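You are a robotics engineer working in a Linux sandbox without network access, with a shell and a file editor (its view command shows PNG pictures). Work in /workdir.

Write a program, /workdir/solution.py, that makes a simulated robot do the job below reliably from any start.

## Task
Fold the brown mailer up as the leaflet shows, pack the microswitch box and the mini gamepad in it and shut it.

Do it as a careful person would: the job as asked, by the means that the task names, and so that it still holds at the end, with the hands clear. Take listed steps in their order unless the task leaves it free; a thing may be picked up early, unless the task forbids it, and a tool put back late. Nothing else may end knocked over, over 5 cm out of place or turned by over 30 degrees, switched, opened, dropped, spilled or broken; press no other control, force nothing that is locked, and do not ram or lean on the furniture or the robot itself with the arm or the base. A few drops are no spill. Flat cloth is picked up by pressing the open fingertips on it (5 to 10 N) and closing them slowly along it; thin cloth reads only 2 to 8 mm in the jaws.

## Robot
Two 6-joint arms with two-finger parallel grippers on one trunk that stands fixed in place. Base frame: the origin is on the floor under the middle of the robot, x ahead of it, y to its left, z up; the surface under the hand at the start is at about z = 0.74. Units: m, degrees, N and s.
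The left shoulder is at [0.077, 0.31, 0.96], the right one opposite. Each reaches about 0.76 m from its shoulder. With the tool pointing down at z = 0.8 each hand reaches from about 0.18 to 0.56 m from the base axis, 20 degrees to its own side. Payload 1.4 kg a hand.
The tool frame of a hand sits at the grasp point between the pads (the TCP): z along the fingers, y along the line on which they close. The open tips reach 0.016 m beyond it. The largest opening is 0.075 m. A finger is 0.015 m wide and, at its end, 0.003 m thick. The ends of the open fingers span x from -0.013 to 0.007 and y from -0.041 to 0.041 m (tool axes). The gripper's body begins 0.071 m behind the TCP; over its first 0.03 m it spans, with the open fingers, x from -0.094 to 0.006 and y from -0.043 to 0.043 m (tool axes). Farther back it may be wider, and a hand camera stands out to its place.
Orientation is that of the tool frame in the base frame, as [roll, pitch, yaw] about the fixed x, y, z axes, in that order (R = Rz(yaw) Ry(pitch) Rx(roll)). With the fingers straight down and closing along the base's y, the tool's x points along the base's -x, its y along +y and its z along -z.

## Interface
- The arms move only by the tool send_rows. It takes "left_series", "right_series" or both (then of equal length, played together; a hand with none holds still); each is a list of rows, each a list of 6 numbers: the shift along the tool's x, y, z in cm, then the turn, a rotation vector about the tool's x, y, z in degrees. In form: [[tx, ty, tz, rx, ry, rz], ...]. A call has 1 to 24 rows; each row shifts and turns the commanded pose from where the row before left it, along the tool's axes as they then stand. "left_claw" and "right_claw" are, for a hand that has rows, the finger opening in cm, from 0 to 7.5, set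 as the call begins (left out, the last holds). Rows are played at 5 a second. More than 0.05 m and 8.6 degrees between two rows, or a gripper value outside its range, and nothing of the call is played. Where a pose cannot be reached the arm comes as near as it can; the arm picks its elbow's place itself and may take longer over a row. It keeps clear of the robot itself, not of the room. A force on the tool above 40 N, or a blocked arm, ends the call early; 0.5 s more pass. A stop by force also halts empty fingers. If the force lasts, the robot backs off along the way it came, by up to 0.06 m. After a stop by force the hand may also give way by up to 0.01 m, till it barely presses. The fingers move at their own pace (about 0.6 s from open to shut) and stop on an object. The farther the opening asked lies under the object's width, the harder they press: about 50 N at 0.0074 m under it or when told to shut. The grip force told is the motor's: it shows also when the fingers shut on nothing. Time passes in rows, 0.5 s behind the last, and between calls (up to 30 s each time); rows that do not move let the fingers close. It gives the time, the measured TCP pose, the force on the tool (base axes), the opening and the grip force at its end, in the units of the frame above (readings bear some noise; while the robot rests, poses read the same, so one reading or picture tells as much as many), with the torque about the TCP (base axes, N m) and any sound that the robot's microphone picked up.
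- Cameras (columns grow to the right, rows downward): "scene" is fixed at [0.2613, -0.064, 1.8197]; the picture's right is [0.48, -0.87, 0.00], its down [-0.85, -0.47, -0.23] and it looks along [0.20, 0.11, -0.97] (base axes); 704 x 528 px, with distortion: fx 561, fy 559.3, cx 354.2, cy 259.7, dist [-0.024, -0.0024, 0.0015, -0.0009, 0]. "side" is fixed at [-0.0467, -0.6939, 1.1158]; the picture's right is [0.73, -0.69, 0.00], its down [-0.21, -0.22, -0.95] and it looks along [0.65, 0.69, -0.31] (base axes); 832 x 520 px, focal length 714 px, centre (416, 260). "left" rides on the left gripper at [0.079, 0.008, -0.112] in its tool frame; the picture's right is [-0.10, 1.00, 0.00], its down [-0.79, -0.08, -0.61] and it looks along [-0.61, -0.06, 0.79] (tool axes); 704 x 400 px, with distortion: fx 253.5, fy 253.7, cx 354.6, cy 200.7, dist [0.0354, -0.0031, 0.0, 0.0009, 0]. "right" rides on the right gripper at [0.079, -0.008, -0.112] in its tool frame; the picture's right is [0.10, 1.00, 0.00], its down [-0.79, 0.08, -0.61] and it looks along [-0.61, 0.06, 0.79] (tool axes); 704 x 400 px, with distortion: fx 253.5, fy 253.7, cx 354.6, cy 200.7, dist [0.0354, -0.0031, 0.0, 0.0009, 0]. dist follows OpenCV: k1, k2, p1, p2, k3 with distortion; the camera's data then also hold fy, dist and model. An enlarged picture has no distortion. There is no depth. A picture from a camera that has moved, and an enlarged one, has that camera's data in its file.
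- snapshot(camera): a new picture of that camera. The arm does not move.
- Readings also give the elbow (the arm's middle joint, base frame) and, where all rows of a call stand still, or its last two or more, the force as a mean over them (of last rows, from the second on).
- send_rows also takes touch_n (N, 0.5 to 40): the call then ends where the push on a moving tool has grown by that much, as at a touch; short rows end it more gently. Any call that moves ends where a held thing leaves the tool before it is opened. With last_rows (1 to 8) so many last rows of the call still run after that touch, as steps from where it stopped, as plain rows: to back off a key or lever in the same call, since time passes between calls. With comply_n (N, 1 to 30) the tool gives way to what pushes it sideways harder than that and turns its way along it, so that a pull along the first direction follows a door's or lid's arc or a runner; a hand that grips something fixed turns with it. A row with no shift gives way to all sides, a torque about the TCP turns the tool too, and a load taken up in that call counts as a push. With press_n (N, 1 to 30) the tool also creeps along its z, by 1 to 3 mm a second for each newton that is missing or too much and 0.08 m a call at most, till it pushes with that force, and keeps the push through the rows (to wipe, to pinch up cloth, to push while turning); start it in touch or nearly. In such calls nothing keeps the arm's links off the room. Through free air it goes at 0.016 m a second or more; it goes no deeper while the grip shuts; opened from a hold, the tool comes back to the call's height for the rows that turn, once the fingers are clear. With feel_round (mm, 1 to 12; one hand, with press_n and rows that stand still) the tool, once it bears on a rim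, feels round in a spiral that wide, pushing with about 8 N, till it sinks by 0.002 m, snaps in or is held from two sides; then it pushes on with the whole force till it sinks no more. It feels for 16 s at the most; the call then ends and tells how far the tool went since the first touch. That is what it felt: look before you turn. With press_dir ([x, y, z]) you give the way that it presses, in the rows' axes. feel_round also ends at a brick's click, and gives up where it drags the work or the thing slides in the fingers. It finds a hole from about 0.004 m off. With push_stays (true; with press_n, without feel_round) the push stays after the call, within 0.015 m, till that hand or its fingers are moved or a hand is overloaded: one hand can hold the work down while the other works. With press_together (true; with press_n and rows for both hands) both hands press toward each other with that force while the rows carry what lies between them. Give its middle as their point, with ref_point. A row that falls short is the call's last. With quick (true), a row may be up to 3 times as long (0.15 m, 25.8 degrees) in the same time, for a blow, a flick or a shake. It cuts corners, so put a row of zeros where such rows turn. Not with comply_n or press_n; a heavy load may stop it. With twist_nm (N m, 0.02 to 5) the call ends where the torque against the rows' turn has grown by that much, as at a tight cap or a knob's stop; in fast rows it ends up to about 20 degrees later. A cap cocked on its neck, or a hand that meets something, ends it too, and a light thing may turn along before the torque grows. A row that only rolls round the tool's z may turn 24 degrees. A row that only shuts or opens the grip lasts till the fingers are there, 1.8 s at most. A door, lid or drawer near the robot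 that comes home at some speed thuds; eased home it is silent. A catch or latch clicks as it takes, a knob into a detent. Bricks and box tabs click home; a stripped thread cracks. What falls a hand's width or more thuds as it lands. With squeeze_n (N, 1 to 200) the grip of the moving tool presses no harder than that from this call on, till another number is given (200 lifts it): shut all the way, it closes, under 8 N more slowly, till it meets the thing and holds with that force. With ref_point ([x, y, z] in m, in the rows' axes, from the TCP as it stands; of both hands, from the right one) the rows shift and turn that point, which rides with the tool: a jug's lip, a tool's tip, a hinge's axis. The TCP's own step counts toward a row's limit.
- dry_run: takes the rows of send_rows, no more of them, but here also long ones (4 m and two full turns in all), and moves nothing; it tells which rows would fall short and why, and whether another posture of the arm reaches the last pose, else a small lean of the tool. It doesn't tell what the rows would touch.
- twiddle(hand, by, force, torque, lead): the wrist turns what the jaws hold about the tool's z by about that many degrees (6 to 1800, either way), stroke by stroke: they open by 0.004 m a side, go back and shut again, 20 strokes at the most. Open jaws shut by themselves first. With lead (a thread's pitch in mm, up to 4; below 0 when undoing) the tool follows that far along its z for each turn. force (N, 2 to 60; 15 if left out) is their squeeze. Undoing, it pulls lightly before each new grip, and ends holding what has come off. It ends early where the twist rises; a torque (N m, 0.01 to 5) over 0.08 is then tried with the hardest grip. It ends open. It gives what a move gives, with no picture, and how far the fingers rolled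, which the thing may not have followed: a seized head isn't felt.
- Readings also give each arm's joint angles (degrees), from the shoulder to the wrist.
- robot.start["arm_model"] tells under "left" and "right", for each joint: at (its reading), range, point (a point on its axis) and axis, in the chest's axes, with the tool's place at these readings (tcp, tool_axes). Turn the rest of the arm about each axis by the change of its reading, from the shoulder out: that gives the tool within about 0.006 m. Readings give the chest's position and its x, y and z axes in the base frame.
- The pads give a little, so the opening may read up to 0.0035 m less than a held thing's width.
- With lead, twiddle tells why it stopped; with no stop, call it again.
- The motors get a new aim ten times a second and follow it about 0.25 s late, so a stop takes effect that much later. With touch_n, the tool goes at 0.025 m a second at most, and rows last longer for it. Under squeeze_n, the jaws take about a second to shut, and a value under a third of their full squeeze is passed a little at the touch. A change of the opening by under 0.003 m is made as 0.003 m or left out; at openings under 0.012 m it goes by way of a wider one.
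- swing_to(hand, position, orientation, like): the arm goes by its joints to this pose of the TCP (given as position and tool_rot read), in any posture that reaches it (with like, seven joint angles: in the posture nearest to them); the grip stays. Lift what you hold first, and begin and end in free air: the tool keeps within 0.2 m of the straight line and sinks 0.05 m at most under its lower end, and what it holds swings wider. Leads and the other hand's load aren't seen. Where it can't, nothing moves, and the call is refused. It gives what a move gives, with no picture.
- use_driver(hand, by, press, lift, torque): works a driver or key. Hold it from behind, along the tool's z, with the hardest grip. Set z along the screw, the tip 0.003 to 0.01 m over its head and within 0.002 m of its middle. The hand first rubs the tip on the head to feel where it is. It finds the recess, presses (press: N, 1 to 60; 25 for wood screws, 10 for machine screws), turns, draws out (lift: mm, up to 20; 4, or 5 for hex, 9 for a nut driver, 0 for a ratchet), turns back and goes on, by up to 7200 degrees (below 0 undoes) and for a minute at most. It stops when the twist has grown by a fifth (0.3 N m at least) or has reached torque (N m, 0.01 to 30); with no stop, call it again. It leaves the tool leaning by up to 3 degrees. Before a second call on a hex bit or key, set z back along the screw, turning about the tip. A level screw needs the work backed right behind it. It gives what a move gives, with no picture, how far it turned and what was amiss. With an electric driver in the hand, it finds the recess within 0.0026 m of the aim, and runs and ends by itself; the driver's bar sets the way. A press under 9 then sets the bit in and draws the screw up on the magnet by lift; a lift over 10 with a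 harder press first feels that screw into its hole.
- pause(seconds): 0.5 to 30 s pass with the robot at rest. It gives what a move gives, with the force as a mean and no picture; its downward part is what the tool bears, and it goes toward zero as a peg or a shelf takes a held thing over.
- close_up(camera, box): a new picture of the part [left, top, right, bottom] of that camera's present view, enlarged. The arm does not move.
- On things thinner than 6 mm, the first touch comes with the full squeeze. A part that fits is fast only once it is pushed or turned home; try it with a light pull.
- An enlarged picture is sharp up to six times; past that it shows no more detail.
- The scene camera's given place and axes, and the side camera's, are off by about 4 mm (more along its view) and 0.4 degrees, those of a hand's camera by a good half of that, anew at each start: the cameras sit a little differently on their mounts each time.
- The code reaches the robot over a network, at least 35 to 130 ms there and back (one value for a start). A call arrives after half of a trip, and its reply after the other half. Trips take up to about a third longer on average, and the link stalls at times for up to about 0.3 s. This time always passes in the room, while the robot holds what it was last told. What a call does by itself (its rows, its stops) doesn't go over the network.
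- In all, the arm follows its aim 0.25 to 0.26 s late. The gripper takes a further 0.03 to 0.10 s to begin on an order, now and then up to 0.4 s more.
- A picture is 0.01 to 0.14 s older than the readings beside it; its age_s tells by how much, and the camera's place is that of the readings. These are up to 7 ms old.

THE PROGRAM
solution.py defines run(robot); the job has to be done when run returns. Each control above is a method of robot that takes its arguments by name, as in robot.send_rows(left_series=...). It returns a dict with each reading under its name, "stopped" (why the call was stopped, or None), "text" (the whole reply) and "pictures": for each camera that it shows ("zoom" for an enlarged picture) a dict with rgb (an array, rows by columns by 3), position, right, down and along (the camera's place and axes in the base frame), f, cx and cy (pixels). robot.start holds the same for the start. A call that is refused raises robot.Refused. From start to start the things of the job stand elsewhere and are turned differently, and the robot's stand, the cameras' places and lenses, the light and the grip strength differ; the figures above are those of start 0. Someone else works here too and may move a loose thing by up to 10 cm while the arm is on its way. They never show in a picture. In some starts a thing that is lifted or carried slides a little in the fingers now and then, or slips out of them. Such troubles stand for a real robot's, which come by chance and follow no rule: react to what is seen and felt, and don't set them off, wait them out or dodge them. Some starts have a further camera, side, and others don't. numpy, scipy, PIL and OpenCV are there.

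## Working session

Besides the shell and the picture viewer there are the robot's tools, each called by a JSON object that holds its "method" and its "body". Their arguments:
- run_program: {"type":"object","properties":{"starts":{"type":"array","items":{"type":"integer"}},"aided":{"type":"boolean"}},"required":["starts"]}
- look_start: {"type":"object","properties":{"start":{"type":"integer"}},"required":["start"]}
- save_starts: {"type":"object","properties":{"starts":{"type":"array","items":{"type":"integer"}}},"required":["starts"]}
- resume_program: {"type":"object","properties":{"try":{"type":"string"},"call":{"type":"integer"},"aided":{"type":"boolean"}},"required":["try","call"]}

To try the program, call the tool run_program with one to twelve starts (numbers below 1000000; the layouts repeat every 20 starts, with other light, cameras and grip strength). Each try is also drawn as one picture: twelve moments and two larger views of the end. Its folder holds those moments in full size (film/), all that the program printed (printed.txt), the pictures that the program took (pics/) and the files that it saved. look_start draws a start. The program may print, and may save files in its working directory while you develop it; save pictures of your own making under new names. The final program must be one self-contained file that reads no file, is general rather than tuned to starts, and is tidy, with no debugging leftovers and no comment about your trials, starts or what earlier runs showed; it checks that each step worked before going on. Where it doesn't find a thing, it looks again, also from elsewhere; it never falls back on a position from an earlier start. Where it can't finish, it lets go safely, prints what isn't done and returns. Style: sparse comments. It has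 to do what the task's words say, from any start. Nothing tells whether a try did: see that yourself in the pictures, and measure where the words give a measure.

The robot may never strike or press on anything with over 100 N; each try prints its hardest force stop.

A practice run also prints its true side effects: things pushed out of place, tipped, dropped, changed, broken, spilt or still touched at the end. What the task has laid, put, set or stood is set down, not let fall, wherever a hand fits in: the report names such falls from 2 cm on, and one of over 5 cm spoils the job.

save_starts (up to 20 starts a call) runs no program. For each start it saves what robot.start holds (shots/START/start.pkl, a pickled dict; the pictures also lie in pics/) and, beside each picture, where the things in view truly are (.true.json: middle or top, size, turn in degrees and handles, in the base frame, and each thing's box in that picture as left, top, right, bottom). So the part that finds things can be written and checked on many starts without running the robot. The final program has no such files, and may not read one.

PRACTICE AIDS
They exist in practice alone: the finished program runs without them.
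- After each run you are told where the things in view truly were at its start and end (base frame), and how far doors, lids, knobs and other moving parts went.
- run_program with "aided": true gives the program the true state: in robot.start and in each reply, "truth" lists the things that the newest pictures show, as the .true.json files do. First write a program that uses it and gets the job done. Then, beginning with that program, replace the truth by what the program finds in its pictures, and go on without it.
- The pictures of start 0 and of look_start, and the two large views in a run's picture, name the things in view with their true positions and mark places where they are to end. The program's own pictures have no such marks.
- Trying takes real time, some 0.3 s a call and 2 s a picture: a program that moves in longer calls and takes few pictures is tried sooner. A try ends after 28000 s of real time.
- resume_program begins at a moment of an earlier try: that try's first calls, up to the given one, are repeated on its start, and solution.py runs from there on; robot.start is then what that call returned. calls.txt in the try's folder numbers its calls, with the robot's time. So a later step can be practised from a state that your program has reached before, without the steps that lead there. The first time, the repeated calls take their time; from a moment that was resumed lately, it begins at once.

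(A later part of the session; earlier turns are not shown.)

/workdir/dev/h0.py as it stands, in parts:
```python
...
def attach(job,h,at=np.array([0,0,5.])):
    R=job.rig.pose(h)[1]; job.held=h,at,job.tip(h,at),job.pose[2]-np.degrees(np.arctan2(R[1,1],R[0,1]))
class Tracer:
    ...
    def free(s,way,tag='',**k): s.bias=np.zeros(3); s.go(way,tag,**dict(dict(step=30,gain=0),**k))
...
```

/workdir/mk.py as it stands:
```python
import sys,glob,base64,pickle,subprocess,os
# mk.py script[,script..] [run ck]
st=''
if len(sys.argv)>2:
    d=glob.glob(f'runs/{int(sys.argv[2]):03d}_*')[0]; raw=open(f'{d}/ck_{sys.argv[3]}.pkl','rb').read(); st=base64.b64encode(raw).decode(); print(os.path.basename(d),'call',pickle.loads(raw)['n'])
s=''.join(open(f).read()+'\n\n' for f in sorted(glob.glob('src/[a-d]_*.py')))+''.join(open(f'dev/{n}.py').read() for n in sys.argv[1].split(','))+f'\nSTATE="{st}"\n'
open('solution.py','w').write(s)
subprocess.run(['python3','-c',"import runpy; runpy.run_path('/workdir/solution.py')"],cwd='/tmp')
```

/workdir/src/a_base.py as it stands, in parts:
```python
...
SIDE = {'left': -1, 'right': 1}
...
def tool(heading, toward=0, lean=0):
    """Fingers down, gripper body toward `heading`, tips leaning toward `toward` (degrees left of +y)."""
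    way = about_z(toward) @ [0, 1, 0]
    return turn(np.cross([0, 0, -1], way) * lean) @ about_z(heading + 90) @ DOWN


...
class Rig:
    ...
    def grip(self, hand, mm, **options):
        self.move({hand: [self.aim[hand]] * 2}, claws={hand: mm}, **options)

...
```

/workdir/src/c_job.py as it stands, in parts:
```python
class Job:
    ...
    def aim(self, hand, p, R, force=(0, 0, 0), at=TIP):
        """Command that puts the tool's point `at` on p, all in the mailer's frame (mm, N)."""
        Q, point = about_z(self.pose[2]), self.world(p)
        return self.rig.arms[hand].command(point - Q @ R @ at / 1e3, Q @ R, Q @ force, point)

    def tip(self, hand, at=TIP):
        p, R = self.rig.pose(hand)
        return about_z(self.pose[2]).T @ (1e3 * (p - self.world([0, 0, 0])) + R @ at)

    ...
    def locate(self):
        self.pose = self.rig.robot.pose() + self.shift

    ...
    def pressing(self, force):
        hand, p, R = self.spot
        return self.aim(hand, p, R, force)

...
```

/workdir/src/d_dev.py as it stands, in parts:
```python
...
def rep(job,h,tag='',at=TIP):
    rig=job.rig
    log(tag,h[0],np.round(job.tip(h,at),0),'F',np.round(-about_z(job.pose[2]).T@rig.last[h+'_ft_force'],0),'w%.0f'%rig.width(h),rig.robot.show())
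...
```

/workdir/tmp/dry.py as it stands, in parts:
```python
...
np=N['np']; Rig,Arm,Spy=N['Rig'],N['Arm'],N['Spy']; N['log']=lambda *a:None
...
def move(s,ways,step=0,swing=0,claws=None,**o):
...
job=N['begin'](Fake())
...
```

```bash
cd /workdir && cat dev/g3.py dev/h0.py dev/h1.py
```

```text
class Pusher:
    def __init__(s,job,hand,X,R,at,y0,r,z0=0): s.__dict__.update(locals())
    def W(s,y,z,f=(0,0)): return s.job.aim(s.hand,(s.X,y,z),s.R,(0,*f),s.at)
    def arc(s,t,N=0,T=0,back=0,up=0):
        c,n=polar(t); return s.W(s.y0-s.r*c-back,s.z0+s.r*n+up,(N*c+T*n,-N*n+T*c))
    def go(s,way,tag='',step=12,**k): s.job.rig.move({s.hand:way},step=step,**k); rep(s.job,s.hand,tag,s.at)
def t1(job):
    rig=job.rig; A=lambda n='back':rig.robot.angles()[n]
    R=tool(90,0,11); P=Pusher(job,'right',36,R,jaw(R,30,(0,-1,0)),51.5,162)
    rig.move({'right':P.W(-122,40)},claws={'right':30})
    job.hold('left',(-18,100),tool(-90,-85,38),(1,-2,-15)); rep(job,'left','hold')
    rig.move({'right':P.W(-120,10)}); P.go(P.W(-120,0,(0,-3)),'table',4)
    P.z0=job.tip('right',P.at)[2]; P.go(P.W(-108,P.z0,(5,-2)),'slide',4)
    P.r=51.5-job.tip('right',P.at)[1]
    P.go([P.arc(0,7,-1),P.arc(10,7,1.5)]+[P.arc(t,7,2.2) for t in (20,28,36)],36,8); assert A()>20
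    P.go([P.arc(30,5,1),P.arc(20,2,0),P.arc(20,-3,0)],'back',15)
    P.R=tool(90,55,30); P.X=38; P.at=jaw(P.R,9,(0,1,0),0,3); P.r=162; P.z0=0
    rig.move({'right':P.arc(22,back=20)},claws={'right':0}); th=A(); P.go(P.arc(max(th,6),back=10),'behind')
    P.go([P.arc(u,4,min(2.2,(u-th)/10)) for u in np.linspace(th,75,7)],75); assert A()>55
    P.go([P.arc(t,2,1) for t in (65,50,40)]+[P.arc(35,back=45)],'back',15)
    h,p,R=job.spot; d=1e3*(.35-job.pose[0])
    rig.move({h:job.aim(h,p,R,(0,0,-4))},step=10); rig.move({h:job.aim(h,p+[0,d,0],R,(0,-3,-4))},step=8); job.spot=h,job.tip(h),R
    job.release(); job.locate(); rep(job,'left','rel'); save(job,'t1')
def t2(job):
    rig=job.rig; A=lambda n='back':rig.robot.angles()[n]
    R=tool(90,60,30); P=Pusher(job,'right',45,R,jaw(R,9,(0,1,0),0,3),51.5,162)
    job.hold('left',(-40,232),tool(-90,-80,38),(0,-1,-10),35); rep(job,'left','hold')
    P.go([P.arc(A(),back=10)]+[P.arc(u,3,u/35) for u in (40,50,65,80)],80)
    P.r=146; P.at=jaw(R,4,(0,1,0))
    for t in (105,130,140): P.go([P.arc(u,2,2.4) for u in (t-10,t)],t)
    rig.move({'left':[job.aim('left',p,job.spot[2]) for p in ((-40,232,3),(-45,235,20),(-200,220,60))]},step=25); rep(job,'right','free',P.at)
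    for t in (150,155): P.go(P.arc(t,2,2.6),t)
    see(job,'side',(0,100,40),.4)
    rig.robot.pause(seconds=10); rep(job,'right','held',P.at)
    P.go([P.arc(t,1,1) for t in (135,120,105,90,80)]+[P.arc(65),P.arc(65,back=10,up=50)],'back',20)
    rig.move({'left':job.parked('left')})
    see(job,'scene',(0,60,60),.6); job.locate(); log(job.pose); save(job,'t2')
def t3(job):
    rig=job.rig; A=lambda n='back':rig.robot.angles()[n]
    th=A(); P=Pusher(job,'right',28,tool(90,0,90-th),np.array([0,0,16.]),51.5,200)
    a=P.arc(th); P.r=124
    rig.move({'right':[a,P.arc(th)]},claws={'right':45},step=20); rig.grip('right',0); rep(job,'right','pinched',P.at)
    P.at=np.array([0,0,37.]); P.r=103; way=[]
    for u in np.linspace(0,1,9)[1:]:
        P.R=tool(90,0,(90-th)*(1-u)-12*u); c,s=polar(th*(1-u)); way.append(P.W(51.5-103*c,1.5+103*s,(0,-6)))
        if u in(.25,.5,.75,1): P.go(way,u,10); way=[]
    see(job,'side',(0,0,60),.5)
    rig.grip('right',60); p=job.tip('right',P.at); P.go([P.W(p[1]-10,p[2]+3),P.W(p[1]-15,p[2]+60)],'open',15)
    job.locate(); save(job,'t3')
def t4(job):
    rig=job.rig; A=lambda n='front':rig.robot.angles()[n]
    R=tool(100,75,36); P=Pusher(job,'right',48,R,jaw(R,9,(0,1,0),0,3),-51.5,59)
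    rig.move({'right':P.arc(A(),back=14,up=35)},claws={'right':0})
    job.hold('left',(-50,18),tool(-90,-80,38),(0,-2,-14)); rep(job,'left','hold')
    rig.move({'right':P.arc(A(),back=12)})
    P.go([P.arc(t,3,t/16) for t in (60,75,90)],90,8)
    P.r=47; P.at=jaw(R,4,(0,1,0))
    for t in (115,135,150,158): P.go([P.arc(u,3,7.5) for u in (t-8,t)],t,8)
    see(job,'side',(0,0,60),.4)
    rig.robot.pause(seconds=10); rep(job,'right','held',P.at)
    P.go([P.arc(t,0,(t-80)/12) for t in (135,115,95,80,65)]+[P.arc(65,back=5,up=50)],'back')
    job.release(); see(job,'side',(0,0,60),.5); job.locate(); save(job,'t4')
def script(job):
    t1(job); t2(job); t3(job); t4(job)
def follow(job):
    if getattr(job,'held',None) is None: return
    h,at,p,yaw=job.held; q,R=job.rig.pose(h); a=np.degrees(np.arctan2(R[1,1],R[0,1]))+yaw
    job.pose=np.array([*(q+(R@at-about_z(a)@p)/1e3)[:2],wrap(a)])
def attach(job,h,at=np.array([0,0,5.])):
    R=job.rig.pose(h)[1]; job.held=h,at,job.tip(h,at),job.pose[2]-np.degrees(np.arctan2(R[1,1],R[0,1]))
class Tracer:
    def __init__(s,job,hand): s.job,s.hand,s.bias=job,hand,np.zeros(3)
    def go(s,way,tag='',step=12,gain=.7,limit=22,other=None,claw=None):
        job=s.job; way=way if isinstance(way,list) else [way]
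        ways={s.hand:[job.aim(s.hand,np.array(p)+s.bias,R,f,at) for p,R,f,at in way]}; ways.update(other or {})
        job.rig.move(ways,step=step,again=2,claws=None if claw is None else {s.hand:claw}); follow(job)
        e=way[-1][0]-job.tip(s.hand,way[-1][3]); s.bias=s.bias+gain*e; s.bias*=min(1,limit/(np.linalg.norm(s.bias)+1e-9))
        log(tag,s.hand[0],np.round(way[-1][0]).astype(int),'e',np.round(e).astype(int),'F',np.round(-about_z(job.pose[2]).T@job.rig.last[s.hand+'_ft_force']).astype(int),'w%.0f'%job.rig.width(s.hand),job.rig.robot.show())
        return e
    def free(s,way,tag='',**k): s.bias=np.zeros(3); s.go(way,tag,**dict(dict(step=30,gain=0),**k))
O3=np.zeros(3); TP=np.array(TIP,float)
class Pusher:
    def __init__(s,job,hand,X,R,at,y0,r,z0=0): s.__dict__.update(locals())
    def W(s,y,z,f=(0,0)): return s.job.aim(s.hand,(s.X,y,z),s.R,(0,*f),s.at)
    def arc(s,t,N=0,T=0,back=0,up=0,r=None):
        c,n=polar(t); r=r or s.r; return s.W(s.y0-r*c-back,s.z0+r*n+up,(N*c+T*n,-N*n+T*c))
    def go(s,way,tag='',step=12,**k): s.job.rig.move({s.hand:way},step=step,**k); rep(s.job,s.hand,tag,s.at)
def finger_points():
    out=[]
    for z in np.arange(16,-62,-2.):
        x0=np.interp(-z,[-16,3,22,35,48],[-6,-25,-45,-60,-94]); t=np.interp(-z,[-16,10,45,62],[2,7,23,25])
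        for x in np.linspace(x0,6,int((6-x0)/3)+2): out+=[(x,0,z),(x,t*np.interp(x,[-94,-40,6],[.3,.8,1]),z)]
    return np.array(out)
FINGER=finger_points()
def contact(panel,ang,spot,R,width=0,side=None,moment=0):
    Q,t=fold(ang)[panel]; _,pivot,axis,poly=PANELS[panel]
    signs=(1,-1) if side is None else (np.sign(R[:,1]@side),)
    pts=np.concatenate([(FINGER+[0,width/2,0])*[1,s,1] for s in signs]); end=np.array([0,np.mean(signs)*width/2,16])
    flat=(pts-end)@R.T@Q+[*spot,0]; P=np.array(poly,'f4')
    inside=np.array([cv2.pointPolygonTest(P,(float(x),float(y)),False)>=0 for x,y in flat[:,:2]])
    k=np.argmax(np.where(inside,flat[:,2],-1e3)); d=flat[k,:2]-pivot; lever=abs(d[0]*axis[1]-d[1]*axis[0])
    return Q@[*flat[k,:2],0]+t,R,Q[:,2]*moment/max(lever,15),pts[k]
def off(c,d): return c[0]+d,c[1],O3,c[3]
def blend(table,u): return [np.interp(u,[r[0] for r in table],[r[i] for r in table]) for i in range(1,len(table[0]))]
def t2(job):
    rig=job.rig; A=lambda n='back':rig.robot.angles()[n]
    R=tool(90,60,30); P=Pusher(job,'right',45,R,jaw(R,9,(0,1,0),0,3),51.5,162)
    job.hold('left',(-40,243),tool(-90,-80,38),(0,-1,-12),35); rep(job,'left','hold')
    P.go([P.arc(A(),back=10)]+[P.arc(u,3,u/35) for u in (40,50,65,80)],80)
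    P.at=jaw(R,4,(0,1,0))
    P.go([P.arc(t,0,T,r=r) for t,r,T in ((92,146,2.4),(105,140,2.4),(115,122,2.9),(124,100,3.5),(132,88,4))],132); P.r=88
    P.go([P.arc(t,-2,T) for t,T in ((138,5),(143,7))],143,8)
    rig.robot.pause(seconds=8)
    rep(job,'right','held',P.at)
    P.go([P.arc(t,0,T,r=r) for t,r,T in ((135,88,4),(122,105,2),(110,130,1),(95,146,.5),(80,146,0))]+[P.arc(65,r=150),P.arc(65,r=150,back=10,up=50)],'back',15)
    job.release(30); rig.move({h:job.parked(h) for h in HANDS}); job.locate(); log(job.pose); save(job,'t2')
def t3(job):
    rig=job.rig; th=rig.robot.angles().get('back',82); T=Tracer(job,'left'); job.held=None
    R0=tool(-90,-90,36); Rx=lambda a:turn([a,0,0])@R0
    pt=lambda r,t:np.array([-40,51.5-r*polar(t)[0],1.5+r*polar(t)[1]])
    T.free([(pt(r,th),Rx(90-th),O3,TP) for r in (205,175)],'over',claw=45); T.free((pt(127,th),Rx(90-th),O3,TP),'down',step=20); rig.grip('left',0)
    for us in ((.125,.25,.375,.5),(.625,.75,.875,1)):
        T.go([(pt(103,th*(1-u))+turn([(90-th)*(1-u),0,0])@[0,0,24],Rx((90-th)*(1-u)),np.array([0,0,-6.]),TP) for u in us],us[-1],10,gain=0)
    job.locate(); job.spot='left',job.tip('left'),R0
    rig.move({'left':job.pressing((0,0,-13))},step=6); rep(job,'left','press'); job.locate(); attach(job,'left'); job.spot='left',job.tip('left'),R0
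    save(job,'t3')
def script(job): t3(job); back_ear(job,'right'); front_ear(job,'right')
```

```bash
cd /workdir && cat dev/h2.py dev/h3.py dev/h4.py dev/s.py; cat tmp/dry.py; cat tmp/opt.py
```

```text
def back_ear(job,hand,top=156):
    s=SIDE[hand]; n='bear'+hand[0].upper(); T=Tracer(job,hand); A=job.rig.robot.angles
    table=((0,-30,60,58,40),(45,-30,60,58,36),(90,-15,40,52,33),(125,0,15,50,33),(160,0,0,50,33))
    def C(phi,th=88,M=45):
        h,t,l,r=blend(table,phi); return contact(n,{'back':th,n:phi},(s*(84.8+r),51.5+22),tool(s*h,s*t,l),moment=M)
    c=C(0,A()['back']); T.free([off(c,[s*45,10,70]),off(c,[s*35,10,5]),off(c,[0,10,0])],'start',claw=0)
    for phis in ((0,20,40),(60,80),(100,120),(135,top)): T.go([C(p) for p in phis],phis[-1],8,gain=.3)
    T.bias*=0; T.go([C(p,M=0) for p in (135,115,95,75,60)],'back',15,gain=0); c=C(60); T.free([off(c,[s*30,0,20]),off(c,[s*60,-30,70])],'away'); save(job,n)
def front_ear(job,hand,top=156):
    s=SIDE[hand]; n='fear'+hand[0].upper(); T=Tracer(job,hand)
    def C(phi,M=45): return contact(n,{'front':90,n:phi},(s*(84.8+36),-51.5-28),tool(s*90,s*90,40),moment=M)
    c=C(0); T.free([off(c,[s*20,-12,70]),off(c,[0,-12,0])],'start',claw=0)
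    for phis in ((0,20,40),(60,80),(100,120),(135,top)): T.go([C(p) for p in phis],phis[-1],8,gain=.3)
    T.bias*=0; T.go([C(p,M=0) for p in (135,115,95,75,60)],'back',15,gain=0); c=C(60); T.free([off(c,[s*30,-10,10]),off(c,[s*80,0,40])],'away'); save(job,n)
def raise_back(job,hand,top=96):
    s=SIDE[hand]; T=Tracer(job,hand); R=tool(0,s*70,45)
    C=lambda th,M=0:contact('tuck',{'back':th},(s*50,243),R,moment=M)
    th=job.rig.robot.angles()['back']; c=C(th-5)
    T.free([off(c,[s*70,-30,40]),off(c,[0,0,35]),c],'start',claw=0)
    T.go([C(t,20) for t in (th+8,85,top)],top,15,gain=0); job.rig.robot.pause(seconds=3); T.go([C(t) for t in (88,80,72)],'rel',6,gain=0); c=C(72); T.free([off(c,[0,0,35]),off(c,[s*130,-80,35])],'away')
def shift(job,d):
    h,p,R=job.spot; job.rig.move({h:[job.aim(h,p,R,(0,0,-4)),job.aim(h,p+d,R,(0,2,-4)),job.aim(h,p+d,R,(0,0,-13))]},step=10); follow(job)
def roll(job,hand):
    rig=job.rig; s=SIDE[hand]; N=hand[0].upper(); T=Tracer(job,hand); hh,hp,hR=job.spot; toward=np.array([-s,0,0.])
    RR=lambda side,back:turn([0,s*side,0])@tool(0,0,back)
    def C(al,ps,d,side,back,w,F,y=-12):
        ang={'outer'+N:al,'top'+N:ps/2,'inner'+N:ps/2}; R=RR(side,back)
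        p,R,f,at=contact('inner'+N,ang,(s*(154.1+d),y),R,w,toward,1e3); return p,R,F*f/np.linalg.norm(f),at
    R=RR(48,0); up=job.aim(hh,hp+[0,0,26],hR); down=job.pressing((0,0,-16)); pose=job.pose.copy()
    T.free([(np.array([s*235,-30,z]),R,O3,TP) for z in (60,8)],'low',claw=0)
    rig.move({hh:[job.aim(hh,hp,hR,(0,0,-4)),up]},step=10); rep(job,hh,'lifted')
    T.free((np.array([s*200,-30,6]),R,O3,TP),'under',step=8)
    T.go([C(a,0,44,48,0,0,1.5,-30) for a in (8,16)],16,8,gain=0)
    rig.move({hh:[job.aim(hh,hp,hR,(0,0,-4)),down]},step=10); follow(job); rep(job,hh,'down')
    T.go([C(a,0,44,48,a/3,0,1.8,-30+a/4) for a in (25,35,45,60)],60,10,gain=0)
    T.go([C(68,0,28,42,24,0,2),C(72,0,15,35,28,0,2)],72,10,gain=0); rig.grip(hand,45)
    T.go([C(88,8,30,33,30,45,3),C(90,25,34,30,30,45,4),C(90,45,36,25,30,45,4)],45,8,gain=0)
    T.go([C(90,70,38,22,30,45,5),C(90,90,38,20,30,45,5)],90,8,gain=0)
    T.go([C(90,105,38,15,30,45,5),C(90,120,38,10,30,45,5)],120,8,gain=0)
    R=RR(0,30); T.go([(np.array([s*68,-12,z]),R,np.array([0,0,-2.]),TP) for z in (35,22)],140,8,gain=0)
    save(job,'straddle'+N)
    T.go([(np.array([s*75,-12,22]),R,O3,TP)]*2,'half',8,claw=30,gain=0)
    T.go([(np.array([s*85,-12,22]),R,O3,TP)]*3,'shut',4,claw=8,gain=0)
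    for f in (15,22): T.go([(np.array([s*85,-12,19]),R,np.array([0,0,-f]),TP)],'push %.0f'%(rig.last[hand+'_finger_force']),8,gain=0)
    see(job,'scene',(0,0,60),.4)
    T.go([(np.array([s*85,-12,22]),R,O3,TP)],'ease',12,gain=0)
    T.go([(np.array([s*85,-12,22]),R,O3,TP)]*2,'open',8,claw=30,gain=0)
    T.go([(np.array([s*85,-15,80]),R,O3,TP),(np.array([s*180,-10,100]),R,O3,TP)],'away',20,gain=0)
    see(job,'scene',(0,0,60),.4); save(job,'roll'+N)
def script(job): shift(job,[0,40,0]); raise_back(job,'right'); save(job,'raised'); roll(job,'right')
def ear_pinch(job,hand,lean=32,y=13):
    rig=job.rig; s=SIDE[hand]; T=Tracer(job,hand); R=tool(0,0,lean); P=lambda z,f=0,dy=0:(np.array([s*84.8,y+dy,z]),R,np.array([0,0,-f]),TP)
    T.free([P(90,0,-30),P(50,0,-15),P(19)],'over',claw=45); T.go(P(19),'fix')
    rig.grip(hand,0,squeeze_n=8); rig.grip(hand,0); rep(job,hand,'light %.0f'%rig.last[hand+'_finger_force'])
    for z,f in ((15,10),(11,16)): T.go(P(z,f,-3),'drag',6,gain=0)
    rig.grip(hand,0,squeeze_n=200); rig.grip(hand,0); rep(job,hand,'firm %.0f'%rig.last[hand+'_finger_force'])
    see(job,'side',(0,0,60),.4)
    oh,op,oR=job.spot; rig.move({oh:job.aim(oh,op,oR)},step=12); rig.grip(oh,30); rig.move({oh:[job.aim(oh,op+d,oR) for d in ([s*-20,0,45],[s*-120,-20,70])]},step=20)
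    job.held=None; job.locate(); rep(job,hand,'alone'); job.spot=hand,job.tip(hand),R; attach(job,hand)
    see(job,'side',(0,0,60),.4); save(job,'pinch')
def script(job): ear_pinch(job,'right')
def script(job): back_ear(job,'left'); front_ear(job,'left'); roll(job,'left')
# offline run of solution.py's script with an ideal robot: reports reach and arm-arm margins.  usage: dry.py [back=80 ...]
import sys,os,pickle,io,traceback
os.chdir('/tmp')
G={}; exec(open('/workdir/tmp/geo2.py').read(),G)
N={'__name__':'s'}; exec(compile(open('/workdir/solution.py').read(),'solution.py','exec'),N)
np=N['np']; Rig,Arm,Spy=N['Rig'],N['Arm'],N['Spy']; N['log']=lambda *a:None
ANG={a.split('=')[0]:float(a.split('=')[1]) for a in sys.argv[1:]}
class D(dict):
    def __missing__(s,k): return 0
class Fake:
    start=dict(G['st'],truth=[],text=''); Refused=Exception
    def __getattr__(s,k): return lambda **a:dict(Fake.start,pictures={},stopped=None)
cmd=Arm.command
Arm.command=lambda s,p,R,*a,**k:(*cmd(s,p,R,*a,**k),p,R)
TRUE={}; W={'left':0,'right':0}; seen=set()
def where():
    return '/'.join(str(f.lineno) for f in traceback.extract_stack() if f.filename=='solution.py')
def warn(key,s):
    if key not in seen: seen.add(key); print(where(),s)
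def move(s,ways,step=0,swing=0,claws=None,**o):
    ways={h:w if isinstance(w,list) else [w] for h,w in ways.items()}; W.update(claws or {})
    for i in range(max(map(len,ways.values()))):
        old=dict(TRUE)
        for h,w in ways.items():
            x=w[min(i,len(w)-1)]; s.aim[h]=x[:2]
            if len(x)>3: TRUE[h]=x[3:5]
            if len(x)>2 and x[2]<6: warn((where(),h),f'{h} point {i} margin {x[2]:.0f}')
        if len(TRUE)==2 and len(old)==2:
            for u in (.5,1):
                C={}
                for h in TRUE:
                    p=old[h][0]+u*(TRUE[h][0]-old[h][0]); R=old[h][1]@N['turn'](u*N['turn_of'](old[h][1].T@TRUE[h][1]))
                    C[h]=G['cloud'](h,(p-[0,0,.74])*1e3,R,W[h],np.zeros(3),(0,0,0))[0]
                    for k,v in C[h].items():
                        if k!='finger' and (v[:,2]-v[:,3]).min()<10: warn((where(),h,k),f'{h} {k} over table {(v[:,2]-v[:,3]).min():.0f}')
                        d=np.hypot(np.maximum(v[:,0]-150,0),np.maximum(v[:,2]-175,0))-v[:,3]
                        if d.min()<5: warn((where(),h,k,'c'),f'{h} {k} chest {d.min():.0f}')
                best=min(((np.linalg.norm(a[:,None,:3]-b[None,:,:3],axis=2)-a[:,None,3]-b[None,:,3]).min(),k,l) for k,a in C['left'].items() for l,b in C['right'].items() for a,b in [(a[::5] if len(a)>200 else a,b[::5] if len(b)>200 else b)])
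                if best[0]<22: warn((where(),'a'),'point %d arms %.0f %s-%s'%(i,*best))
    return True
Rig.move=move; Rig.pose=lambda s,h:TRUE.get(h,s.aim[h]); Rig.picture=lambda *a,**k:None; Rig.width=lambda s,h:W[h]
Spy.angles=lambda s,*a:D(ANG); Spy.show=lambda s:''; N['Job'].locate=lambda s,*a,**k:None; N['save']=lambda *a:None; N['time_']=0
job=N['begin'](Fake())
if 'x' in ANG: job.pose=np.array([ANG['x'],ANG.get('y',0),ANG.get('yaw',-90)])
N['script'](job); print('dry ok')
exec(open('/workdir/tmp/geo2.py').read())
from itertools import product
POLY={n:cv2.convexHull(np.array(v[3],'f4'))[:,0].astype(float) for n,v in PANELS.items()}
def dist(V,ang):
    T=fold(ang); out={}
    for n,P in POLY.items():
        L=(V[:,:3]-T[n][1])@T[n][0]; e=np.roll(P,-1,0)-P; nr=np.c_[e[:,1],-e[:,0]]/np.linalg.norm(e,axis=1)[:,None]
        d=np.maximum((L[:,:2]@nr.T-(P*nr).sum(1)).max(1),0); out[n]=np.hypot(d,np.maximum(abs(L[:,2]-1.5)-1.5,0))-V[:,3]
    return out
import functools
hand_parts=functools.lru_cache(None)(hand_parts)
def ev(h,p,R,ang,w=0,at=TIP,other=None,skip=(),pose=(.37,0,-90),near=14):
    P,m,q=cloud(h,p,R,w,np.array(at,float),pose); V=np.concatenate(list(P.values())); part=np.concatenate([[k]*len(v) for k,v in P.items()])
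    far=np.linalg.norm(V[:,:3]-p,axis=1)>near; r={'ik':m}
    r['table']=(V[:,2]-V[:,3])[part!='finger'].min()
    W=placed(pose,V[:,:3])*1e3; r['chest']=(np.hypot(np.maximum(W[:,0]-150,0),np.maximum(W[:,2]-915,0))-V[:,3]).min()
    for n,d in dist(V[far],ang).items():
        if n not in skip: r[n+':'+part[far][d.argmin()]]=d.min()
    if other is not None:
        O=np.concatenate([v[::5] if len(v)>200 else v for v in cloud(*other,pose=pose)[0].values()]); U=V[::3]
        r['arm']=(np.linalg.norm(U[:,None,:3]-O[None,:,:3],axis=2)-U[:,None,3]-O[None,:,3]).min()-12
    return r
def worst(r,n=3): return ' '.join('%s %.0f'%kv for kv in sorted(r.items(),key=lambda kv:kv[1])[:n])
def scan(h,states,grid,top=6,**k):
    res=[]
    for g in grid:
        R=tool(*g); r={}
        for p,ang in states:
            for n,v in ev(h,np.array(p,float),R,ang,**k).items(): r[n]=min(v,r.get(n,1e9))
            if r['ik']<0: break
        res.append((min(r.values()),g,r))
    for m,g,r in sorted(res,key=lambda a:-a[0])[:top]: print('  ',g,worst(r,4))
def ear(side,wall,phi,r,z,th=90,off=5):
    n=('fear' if wall=='front' else 'bear')+side; T=fold({wall:th,n:phi})[n]; s=1 if side=='R' else -1
    return T[0]@[s*(84.8+r),(-1 if wall=='front' else 1)*(51.5+z),-off]+T[1]
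```

```bash
cd /workdir && cat runs/047_start7/log.txt; ls runs/047_start7 runs/047_start7/pics; cat tmp/geo2.py; ls tmp; cat shots/7/pics/000_scene.true.json | head -c 3000
```

```text
start l [-132   65   30] e [ 0 -1 -3] F [ 2 -2 -1] w0 back=86 bearR=91 fearR=91 front=89 | 0.403 -0.001 -92
40 l [-114   30   26] e [1 1 3] F [ 0  1 -3] w0 back=86 bearL=39 bearR=91 fearR=91 front=89 | 0.402 -0.001 -92
80 l [-93  15  24] e [0 0 0] F [ 1 -2  3] w0 back=86 bearL=77 bearR=91 fearR=91 front=89 | 0.402 -0.001 -92
120 l [-71  26  29] e [ 0  0 -1] F [3 1 4] w0 back=86 bearL=118 bearR=91 fearR=91 front=89 | 0.402 -0.001 -92
156 l [-55  38  29] e [-1 -1 -4] F [ 2  3 -1] w0 back=86 bearL=161 bearR=91 fearR=91 front=89 lid=1 | 0.402 -0.001 -92
back l [-105   21   25] e [1 0 0] F [0 0 0] w0 back=86 bearL=82 bearR=91 fearR=91 front=89 | 0.402 -0.001 -92
away l [-165   -9   95] e [0 0 3] F [-2 -4  4] w0 back=86 bearR=91 fearR=91 front=89 | 0.402 -0.001 -92
== checkpoint bearL 106 253.0 back=86 bearR=91 fearR=91 front=89 | 0.402 -0.001 -92
start l [-131  -65   41] e [ 0 -1 -3] F [ 2  4 -4] w0 back=87 bearR=91 fearR=91 front=89 | 0.402 -0.001 -92
40 l [-112  -31   50] e [-2  6 -2] F [ 1  4 -2] w0 back=87 bearL=82 bearR=91 fearL=34 fearR=91 front=89 | 0.403 -0.001 -92
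80 l [-93 -14  47] e [1 1 0] F [ 2  3 -1] w0 back=87 bearL=82 bearR=91 fearL=76 fearR=91 front=89 | 0.403 0.000 -93
120 l [-68 -20  50] e [1 0 0] F [ 2 -1 -1] w0 back=87 bearL=82 bearR=91 fearL=114 fearR=91 front=89 | 0.403 0.000 -93
156 l [-49 -34  47] e [-1  0  1] F [ 0 -8  2] w0 back=87 bearL=82 bearR=91 fearL=154 fearR=91 front=89 | 0.403 0.000 -92
back l [-104  -21   47] e [-1 -1  2] F [-1 -7  3] w0 back=87 bearL=82 bearR=91 fearL=79 fearR=91 front=89 | 0.403 0.000 -92
away l [-184  -21   87] e [0 2 4] F [-1  2  3] w0 back=87 bearR=91 fearL=79 fearR=91 front=89 | 0.403 0.000 -92
== checkpoint fearL 113 267.1 back=87 bearR=91 fearL=79 fearR=91 front=89 | 0.403 0.000 -92
low l [-235  -30    8] e [ 0  3 -1] F [-1  5 -4] w0 back=87 bearR=91 fearR=91 front=89 lid=1 | 0.403 0.000 -92
lifted r [89.  4. 36.] F [0. 0. 1.] w2 back=87 bearR=90 fearR=90 front=89 lid=1 | 0.400 -0.003 -93 tilt 1
under l [-200  -30    6] e [ 8 -2  3] F [-3  5 -2] w0 back=87 bearR=90 fearL=79 fearR=90 front=89 | 0.400 -0.003 -93 tilt 1
16 l [-209   -7   35] e [ 4 -1  1] F [ 1 -2  1] w0 back=87 bearR=91 fearL=79 fearR=91 front=89 innerL=2 outerL=5 topL=3 | 0.399 -0.007 -92 tilt 2
down r [82.  9. 15.] F [  1.   2. -18.] w3 back=87 bearR=90 fearL=79 fearR=90 front=89 innerL=4 outerL=8 topL=5 | 0.393 -0.008 -93
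60 l [-144  -21   95] e [-4  2 -2] F [ 2 -6  3] w0 back=88 bearR=90 fearR=90 front=88 innerL=7 outerL=54 topL=10 | 0.393 -0.009 -93
72 l [-127  -39  117] e [-2 -2 -2] F [ 1 -5  2] w0 back=88 bearL=87 bearR=90 fearL=87 fearR=90 front=88 innerL=4 outerL=70 topL=6 | 0.394 -0.009 -93
45 l [-61 -17  94] e [4 4 5] F [ 2 -1  0] w45 back=88 bearL=90 bearR=90 fearL=90 fearR=90 front=88 innerL=12 outerL=90 topL=31 | 0.394 -0.009 -93
90 l [-44 -17  67] e [8 4 8] F [ 0 -1 -3] w45 back=88 bearL=90 bearR=90 fearL=90 fearR=90 front=88 innerL=11 outerL=90 topL=88 | 0.394 -0.009 -93
120 l [-47 -17  45] e [14  2  6] F [ 2  5 -4] w45 back=88 bearL=89 bearR=90 fearL=89 fearR=90 front=88 innerL=44 outerL=89 topL=99 | 0.394 -0.008 -93
140 l [-68 -12  22] e [-2  2 -2] F [-2 -3 -2] w45 back=88 bearL=89 bearR=90 fearL=89 fearR=90 front=88 innerL=42 outerL=88 topL=98 | 0.394 -0.008 -93
== checkpoint straddleL 125 294.4 back=88 bearL=89 bearR=90 fearL=89 fearR=90 front=88 innerL=42 outerL=88 topL=98 | 0.394 -0.008 -93
half l [-75 -12  22] e [1 1 1] F [0 0 1] w28 back=88 bearL=90 bearR=90 fearL=90 fearR=90 front=88 innerL=57 outerL=90 topL=99 | 0.394 -0.009 -93
shut l [-85 -12  22] e [0 2 0] F [-1  0 -2] w9 back=88 bearL=90 bearR=91 fearL=90 fearR=91 front=89 innerL=112 outerL=90 topL=68 | 0.394 -0.009 -93
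push 19 l [-85 -12  19] e [-3  0 -4] F [  0   1 -18] w9 back=88 bearL=90 bearR=91 fearL=90 fearR=91 front=89 innerL=111 outerL=90 topL=69 | 0.394 -0.009 -93
   >> heard: click
push 19 l [-85 -12  19] e [-1  2 -1] F [ -1   0 -21] w9 back=88 bearL=90 bearR=91 fearL=90 fearR=91 front=89 innerL=100 outerL=90 topL=80 | 0.394 -0.009 -93
ease l [-85 -12  22] e [-1  2  1] F [-4 -2  0] w9 back=89 bearL=90 bearR=91 fearL=90 fearR=91 front=89 innerL=100 outerL=90 topL=80 | 0.394 -0.009 -93
open l [-85 -12  22] e [0 1 1] F [-1  1  0] w30 back=89 bearL=89 bearR=91 fearL=89 fearR=91 front=89 innerL=99 outerL=90 topL=80 | 0.394 -0.009 -93
away l [-180  -10  100] e [0 1 2] F [-3 -3  2] w30 back=89 bearR=91 fearL=89 fearR=91 front=89 outerL=90 topL=80 | 0.394 -0.009 -93
== checkpoint rollL 134 307.9 back=89 bearR=91 fearL=89 fearR=91 front=89 outerL=90 topL=80 | 0.394 -0.009 -93
== checkpoint end 134 307.9 back=89 bearR=91 fearL=89 fearR=91 front=89 outerL=90 topL=80 | 0.394 -0.009 -93
runs/047_start7:
calls.txt
ck_bearL.pkl
ck_end.pkl
ck_fearL.pkl
ck_rollL.pkl
ck_straddleL.pkl
film
film.png
log.txt
pics
printed.txt
solution.py

runs/047_start7/pics:
133_zoom.json
133_zoom.png
168_zoom.json
168_zoom.png
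173_zoom.json
173_zoom.png
import pickle
log=print
for f in ('a_base','b_vision'): exec(open(f'/workdir/src/{f}.py').read())
from scipy.spatial import cKDTree
np.set_printoptions(precision=0,suppress=True,linewidth=200)
st=pickle.load(open('/workdir/shots/7/start.pkl','rb'))
AR={h:Arm(st['arm_model'][h],np.array([0,0,.96])) for h in HANDS}
def seg(a,b,r,n=None):
    a,b=np.array(a,float),np.array(b,float); n=n or int(np.linalg.norm(b-a)/max(4,r*.5))+2
    return np.c_[np.linspace(a,b,n),np.full(n,r)]
def hand_parts(w):
    F=[]
    for z in np.arange(16,-62,-3.):
        x0=np.interp(-z,[-16,3,22,35,48],[-6,-25,-45,-60,-94]); t=np.interp(-z,[-16,10,45,62],[2,7,23,25])
        for x in np.linspace(x0,6,int((6-x0)/4)+2):
            tt=t*np.interp(x,[-94,-40,6],[.3,.8,1])
            for s in (1,-1): F+=[(x,s*w/2,z,0),(x,s*(w/2+tt),z,0)]
    B=[(x,y,z,0) for x in np.linspace(-94,6,18) for y in np.linspace(-1,1,15)*max(40,w/2+23) for z in (-62,-71,-80)]
    return {'finger':np.array(F),'body':np.array(B),'motor':seg((-44,0,-100),(-44,0,-175),30),'cam':np.r_[seg((-15,0,-105),(70,0,-118),9),[[85,0,-118,24]]]}
def cloud(h,p,R,w=0,at=TIP,pose=(.36,0,-90)):
    Q=about_z(pose[2]); o=np.array([*pose[:2],.74]); tcp=np.array(p,float)-R@at
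    q,m=AR[h].inverse(o+Q@tcp/1e3,Q@R); _,_,pts,ax=AR[h].forward(q); pts=(pts-o)@Q*1e3; ax=ax@Q
    P={k:np.c_[v[:,:3]@R.T+tcp,v[:,3]] for k,v in hand_parts(w).items()}
    c=tcp+R@[-44,0,-166]; out=ax[4]*np.sign(ax[4]@(pts[4]-c))
    P['j5']=np.r_[seg(c+out*40,c+out*70,34),seg(c+out*60,pts[3]+out*30,28)]
    P['j4']=seg(pts[3]-ax[3]*20,pts[3]+ax[3]*20,36); P['fore']=seg(pts[3],pts[2],38)
    return P,m,q
def card(ang):
    T=fold(ang); out={}
    for n,(_,_,_,poly) in PANELS.items():
        P=np.array(poly,'f4'); g=np.stack(np.meshgrid(np.arange(P[:,0].min(),P[:,0].max(),3),np.arange(P[:,1].min(),P[:,1].max(),3)),-1).reshape(-1,2)
        g=g[[cv2.pointPolygonTest(P,(float(a),float(b)),False)>=0 for a,b in g]]
        X=np.r_[np.c_[g,np.full(len(g),1.5)],EDGES[n][0]]; out[n]=X@T[n][0].T+T[n][1]
    return out
def chk(tag='',ang=None,pose=(.36,0,-90),lim=12,**hands):
    C={h:cloud(h,*v,pose=pose) for h,v in hands.items()}; s=tag+':'; K=card(ang) if ang is not None else {}
    for h,(P,m,q) in C.items():
        s+=f' [{h[0]} ik {m:.0f}'
        for k,v in P.items():
            z=(v[:,2]-v[:,3]).min()
            if k!='finger' and z<lim or z<-3: s+=f' {k}-table {z:.0f}'
            W=placed(pose,v[:,:3])*1e3; d=np.hypot(np.maximum(W[:,0]-120,0),np.maximum(abs(W[:,2]-895)-25,0))-v[:,3]
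            if d.min()<lim: s+=f' {k}-chest {d.min():.0f}'
            for n,X in K.items():
                d=(cKDTree(X).query(v[:,:3])[0]-v[:,3]).min()-1.5
                if d<(lim if k!='finger' else 4): s+=f' {k}-{n} {d:.0f}'
        s+=']'
    if len(C)==2:
        best=min(((np.linalg.norm(a[:,None,:3]-b[None,:,:3],axis=2)-a[:,None,3]-b[None,:,3]).min(),k,l) for k,a in C['left'][0].items() for l,b in C['right'][0].items() for a,b in [(a[::3] if len(a)>200 else a,b[::3] if len(b)>200 else b)])
        s+=' arms %.0f %s-%s'%best
    print(s); return C,K
def draw(sets,f='/workdir/tmp/a.png'):
    rows=[]
    for C,K in sets:
        r=[]
        for V,o in (([[1,0,0],[0,0,-1],[0,-1,0]],(250,300)),([[0,1,0],[0,0,-1],[1,0,0]],(250,300)),([[1,0,0],[0,-1,0],[0,0,1]],(250,170))):
            V=np.array(V); im=np.full((320,500,3),255,'u1'); L=[]
            for i,(n,X) in enumerate(K.items()): L+=[(*x,1.5,(60+i*7,120+i*23%60,200-i*31%70)) for x in X@V.T]
            for h,(P,_,_) in C.items():
                for j,v in enumerate(P.values()): L+=[(*x,max(rr,1.5),(200-j*15,90+j*15,40) if h=='left' else (40+j*15,160-j*12,40+j*10)) for x,rr in zip(v[:,:3]@V.T,v[:,3])]
            for x,y,z,rr,c in sorted(L,key=lambda a:a[2]): cv2.circle(im,(int(x+o[0]),int(y+o[1])),int(rr+.5),c,-1)
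            r.append(im)
        rows.append(np.hstack(r))
    cv2.imwrite(f,np.vstack(rows))
def jaw(R,w,d,x=0): return np.array([x,np.sign(R[:,1]@np.array(d,float))*w/2,16])
_card=card
def card(ang):
    K=_card(ang)
    if ang.get('tip'): K={n:(X-np.array([0,51.5,1.5]))@turn([-ang['back'],0,0]).T+[0,51.5,1.5] for n,X in K.items()}
    return K
a.png
b.png
cal.py
cal2.py
cal_out.pkl
dry.py
geo.py
geo2.py
ikt.py
m.py
opt.py
reach.py
rect.py
rect2.py
scenes0.png
scenes1.png
st.py
t.py
top.py
{"time_s": 0.0, "things": [{"name": "brown mailer", "centre": [0.412, -0.028, 0.741], "size": [0.176, 0.103, 0.003], "yaw": -83.0, "tilt": 0, "foot_top_z": [0.74, 0.743], "box": [331, 287, 406, 354]}, {"name": "microswitch box", "centre": [0.514, -0.332, 0.748], "size": [0.084, 0.052, 0.017], "yaw": -22.0, "tilt": 0, "foot_top_z": [0.74, 0.757], "box": [524, 338, 577, 387]}, {"name": "brown mailer inside", "top": [0.416, -0.027, 0.743], "size": [0.132, 0.076], "yaw": -83.0}, {"name": "mini gamepad", "centre": [0.439, 0.347, 0.748], "size": [0.11, 0.048, 0.017], "yaw": -146.0, "tilt": 0, "foot_top_z": [0.74, 0.757], "box": [220, 202, 246, 253]}, {"name": "brown mailer right front ear", "centre": [0.347, -0.145, 0.741], "handles": [[0.353, -0.161, 0.741]], "moves": "turns", "axis": [-0.99, -0.13, 0.0], "pivot": [0.342, -0.122, 0.741], "now": -0.0, "shut_open": [90.0, 0.0], "box": [409, 378, 434, 403]}, {"name": "brown mailer front wall", "centre": [0.332, -0.038, 0.741], "moves": "turns", "axis": [-0.13, 0.99, 0.0], "pivot": [0.361, -0.034, 0.741], "now": 0.0, "shut_open": [90.0, 0.0], "box": [321, 335, 412, 399]}, {"name": "brown mailer right outer wall", "centre": [0.428, -0.145, 0.741], "moves": "turns", "axis": [-0.99, -0.13, 0.0], "pivot": [0.424, -0.115, 0.741], "now": -0.0, "shut_open":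 [90.0, 0.0]}, {"name": "brown mailer right wall top", "centre": [0.432, -0.177, 0.741], "moves": "turns", "axis": [-0.99, -0.13, 0.0], "pivot": [0.431, -0.174, 0.741], "now": -0.0, "shut_open": [90.0, 0.0]}, {"name": "brown mailer right inner wall", "centre": [0.436, -0.209, 0.741], "handles": [[0.439, -0.23, 0.741]], "moves": "turns", "axis": [-0.99, -0.13, 0.0], "pivot": [0.432, -0.181, 0.741], "now": -0.0, "shut_open": [90.0, 0.0]}, {"name": "brown mailer left front ear", "centre": [0.32, 0.069, 0.741], "handles": [[0.321, 0.086, 0.741]], "moves": "turns", "axis": [0.99, 0.13, 0.0], "pivot": [0.32, 0.046, 0.741], "now": -0.0, "shut_open": [90.0, 0.0], "box": [302, 329, 332, 363]}, {"name": "brown mailer right back ear", "centre": [0.505, -0.124, 0.741], "handles": [[0.504, -0.141, 0.741]], "moves": "turns", "axis": [-0.99, -0.13, 0.0], "pivot": [0.504, -0.101, 0.741], "now": 0.0, "shut_open": [90.0, 0.0]}, {"name": "brown mailer back wall", "centre": [0.493, -0.017, 0.741], "moves": "turns", "axis": [0.13, -0.99, 0.0], "pivot": [0.463, -0.021, 0.741], "now": -0.0, "shut_open": [90.0, 0.0], "box": [354, 263, 418, 310]}, {"name": "brown mailer left outer wall", "centre": [0.397, 0.089, 0.741], "moves": "turns", "axis": [0.99, 0.13, 0.0], "pivot": [0.401, 0.06, 0.741], "now": -0.0, "shut_open": [90.0, 0.0], "box": [304, 276, 353, 335]}, {"name": "brown mailer left wall top", "centre": [0.393, 0.122, 0.741], "moves": "turns", "axis": [0.99, 0.13, 0.0], "pivot": [0.393, 0.118, 0.741], "now": -0.0, "shut_open": [90.0, 0.0], "box": [302, 277, 325, 322]}, {"name": "brown mailer left back ear", "centre": [0.477, 0.089, 0.741], "handles": [[0.471, 0.105, 0.741]], "m
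```

View /workdir/start0/pics/000_scene.png

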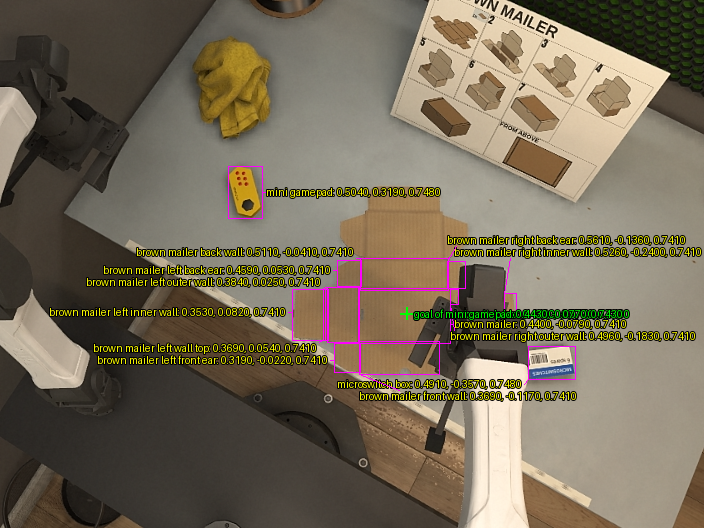

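```bash
cd /workdir && cat > dev/h5.py <<'E'
def let_go(job,spot,way=None):
    rig=job.rig; oh,op,oR=spot; s=SIDE[oh]
    rig.move({oh:job.aim(oh,op,oR)},step=12); rig.grip(oh,30); rig.move({oh:[job.aim(oh,op+d,oR) for d in way or ([s*20,0,45],[s*120,-20,70])]},step=20)
def hold_front(job,hand,x=40,z=34):
    rig=job.rig; s=SIDE[hand]; T=Tracer(job,hand); R=tool(s*90,s*90,36); old=job.spot
    P=lambda z,dx=0,f=0:(np.array([s*(x+dx),-50,z]),R,np.array([0,0,-f]),TP)
    T.free([P(90,50),P(70,20),P(z)],'over',claw=35); rig.grip(hand,0)
    job.spot=hand,job.tip(hand),R; rig.move({hand:job.pressing((0,0,-13))},step=6); rep(job,hand,'press')
    job.held=None
    if old: let_go(job,old,([-s*0,-10,50],[-s*120,-20,80]))
    job.locate(); job.spot=hand,job.tip(hand),R; attach(job,hand); rep(job,hand,'alone')
E
echo "def script(job): hold_front(job,'left'); save(job,'front'); roll(job,'right')" > dev/s.py; python3 mk.py h0,h2,h3,h4,h5,s 47 rollL; python3 tmp/dry.py back=88 x=.394
```

```text
047_start7 call 134
dry ok
```

{"method": "resume_program", "body": {"try": "047_start7", "call": 134, "aided": true}}

```text
start 7: the program ran to its end; ended at 355 s after 22 calls; force stops 0; side effects: mailer front is still touched; mailer right side is still touched; mailer right inner is still touched; picture: runs/048_start7/film.png
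truly, at the start (base frame, m): brown mailer middle [0.412, -0.028, 0.741], turned -83.0 degrees; microswitch box middle [0.514, -0.332, 0.748], turned -22.0 degrees; brown mailer inside top [0.416, -0.027, 0.743], turned -83.0 degrees; mini gamepad middle [0.439, 0.347, 0.748], turned -146.0 degrees; brown mailer right front ear middle [0.347, -0.145, 0.741], turned to -0.0 degrees (shut 90.0, open 0.0); brown mailer front wall middle [0.332, -0.038, 0.741], turned to 0.0 degrees (shut 90.0, open 0.0); brown mailer right outer wall middle [0.428, -0.145, 0.741], turned to -0.0 degrees (shut 90.0, open 0.0); brown mailer right wall top middle [0.432, -0.177, 0.741], turned to -0.0 degrees (shut 90.0, open 0.0); brown mailer right inner wall middle [0.436, -0.209, 0.741], turned to -0.0 degrees (shut 90.0, open 0.0); brown mailer left front ear middle [0.32, 0.069, 0.741], turned to -0.0 degrees (shut 90.0, open 0.0); brown mailer right back ear middle [0.505, -0.124, 0.741], turned to 0.0 degrees (shut 90.0, open 0.0); brown mailer back wall middle [0.493, -0.017, 0.741], turned to -0.0 degrees (shut 90.0, open 0.0); brown mailer left outer wall middle [0.397, 0.089, 0.741], turned to -0.0 degrees (shut 90.0, open 0.0); brown mailer left wall top middle [0.393, 0.122, 0.741], turned to -0.0 degrees (shut 90.0, open 0.0); brown mailer left back ear middle [0.477, 0.089, 0.741], turned to 0.0 degrees (shut 90.0, open 0.0); brown mailer right lid wing middle [0.584, -0.105, 0.741], turned to 0.0 degrees (shut 90.0, open 0.0)
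truly, at the end (base frame, m): brown mailer middle [0.389, -0.002, 0.741], turned -91.0 degrees; microswitch box middle [0.514, -0.332, 0.748], turned -22.0 degrees; brown mailer inside top [0.393, -0.002, 0.743], turned -91.0 degrees; mini gamepad middle [0.439, 0.347, 0.748], turned -146.0 degrees; brown mailer right front ear middle [0.359, -0.086, 0.769], turned to 89.5 degrees (shut 90.0, open 0.0); brown mailer right inner wall middle [0.388, -0.084, 0.774], turned to 108.5 degrees (shut 90.0, open 0.0); brown mailer right outer wall middle [0.388, -0.09, 0.771], turned to 90.0 degrees (shut 90.0, open 0.0); brown mailer right wall top middle [0.388, -0.087, 0.802], turned to 71.6 degrees (shut 90.0, open 0.0); brown mailer left front ear middle [0.362, 0.084, 0.769], turned to 89.5 degrees (shut 90.0, open 0.0); brown mailer right back ear middle [0.417, -0.087, 0.77], turned to 89.5 degrees (shut 90.0, open 0.0); brown mailer front wall middle [0.338, -0.001, 0.771], turned to 90.9 degrees (shut 90.0, open 0.0); brown mailer left inner wall middle [0.391, 0.08, 0.773], turned to 99.2 degrees (shut 90.0, open 0.0); brown mailer left wall top middle [0.391, 0.083, 0.801], turned to 80.0 degrees (shut 90.0, open 0.0); brown mailer left outer wall middle [0.391, 0.087, 0.771], turned to 89.6 degrees (shut 90.0, open 0.0); brown mailer left back ear middle [0.42, 0.083, 0.77], turned to 89.4 degrees (shut 90.0, open 0.0); brown mailer right lid wing middle [0.443, -0.101, 0.851], turned to 0.0 degrees (shut 90.0, open 0.0)
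truly, parts that move: brown mailer right front ear turns from 90 (shut) to 0 (open) degrees: -0 at the start, -0 to 91.3 on the way, 89.5 at the end; brown mailer front wall turns from 90 (shut) to 0 (open) degrees: 0 at the start, 0 to 90.9 on the way, 90.9 at the end; brown mailer right outer wall turns from 90 (shut) to 0 (open) degrees: -0 at the start, -0 to 90.4 on the way, 90 at the end; brown mailer right wall top turns from 90 (shut) to 0 (open) degrees: -0 at the start, -0 to 98.4 on the way, 71.6 at the end; brown mailer right inner wall turns from 90 (shut) to 0 (open) degrees: -0 at the start, -0 to 109 on the way, 108.5 at the end; brown mailer left front ear turns from 90 (shut) to 0 (open) degrees: -0 at the start, -0 to 153.7 on the way, 89.5 at the end; brown mailer right back ear turns from 90 (shut) to 0 (open) degrees: 0 at the start, 0 to 91.2 on the way, 89.5 at the end; brown mailer back wall turns from 90 (shut) to 0 (open) degrees: -0 at the start, -0 to 89.7 on the way, 88.4 at the end
```

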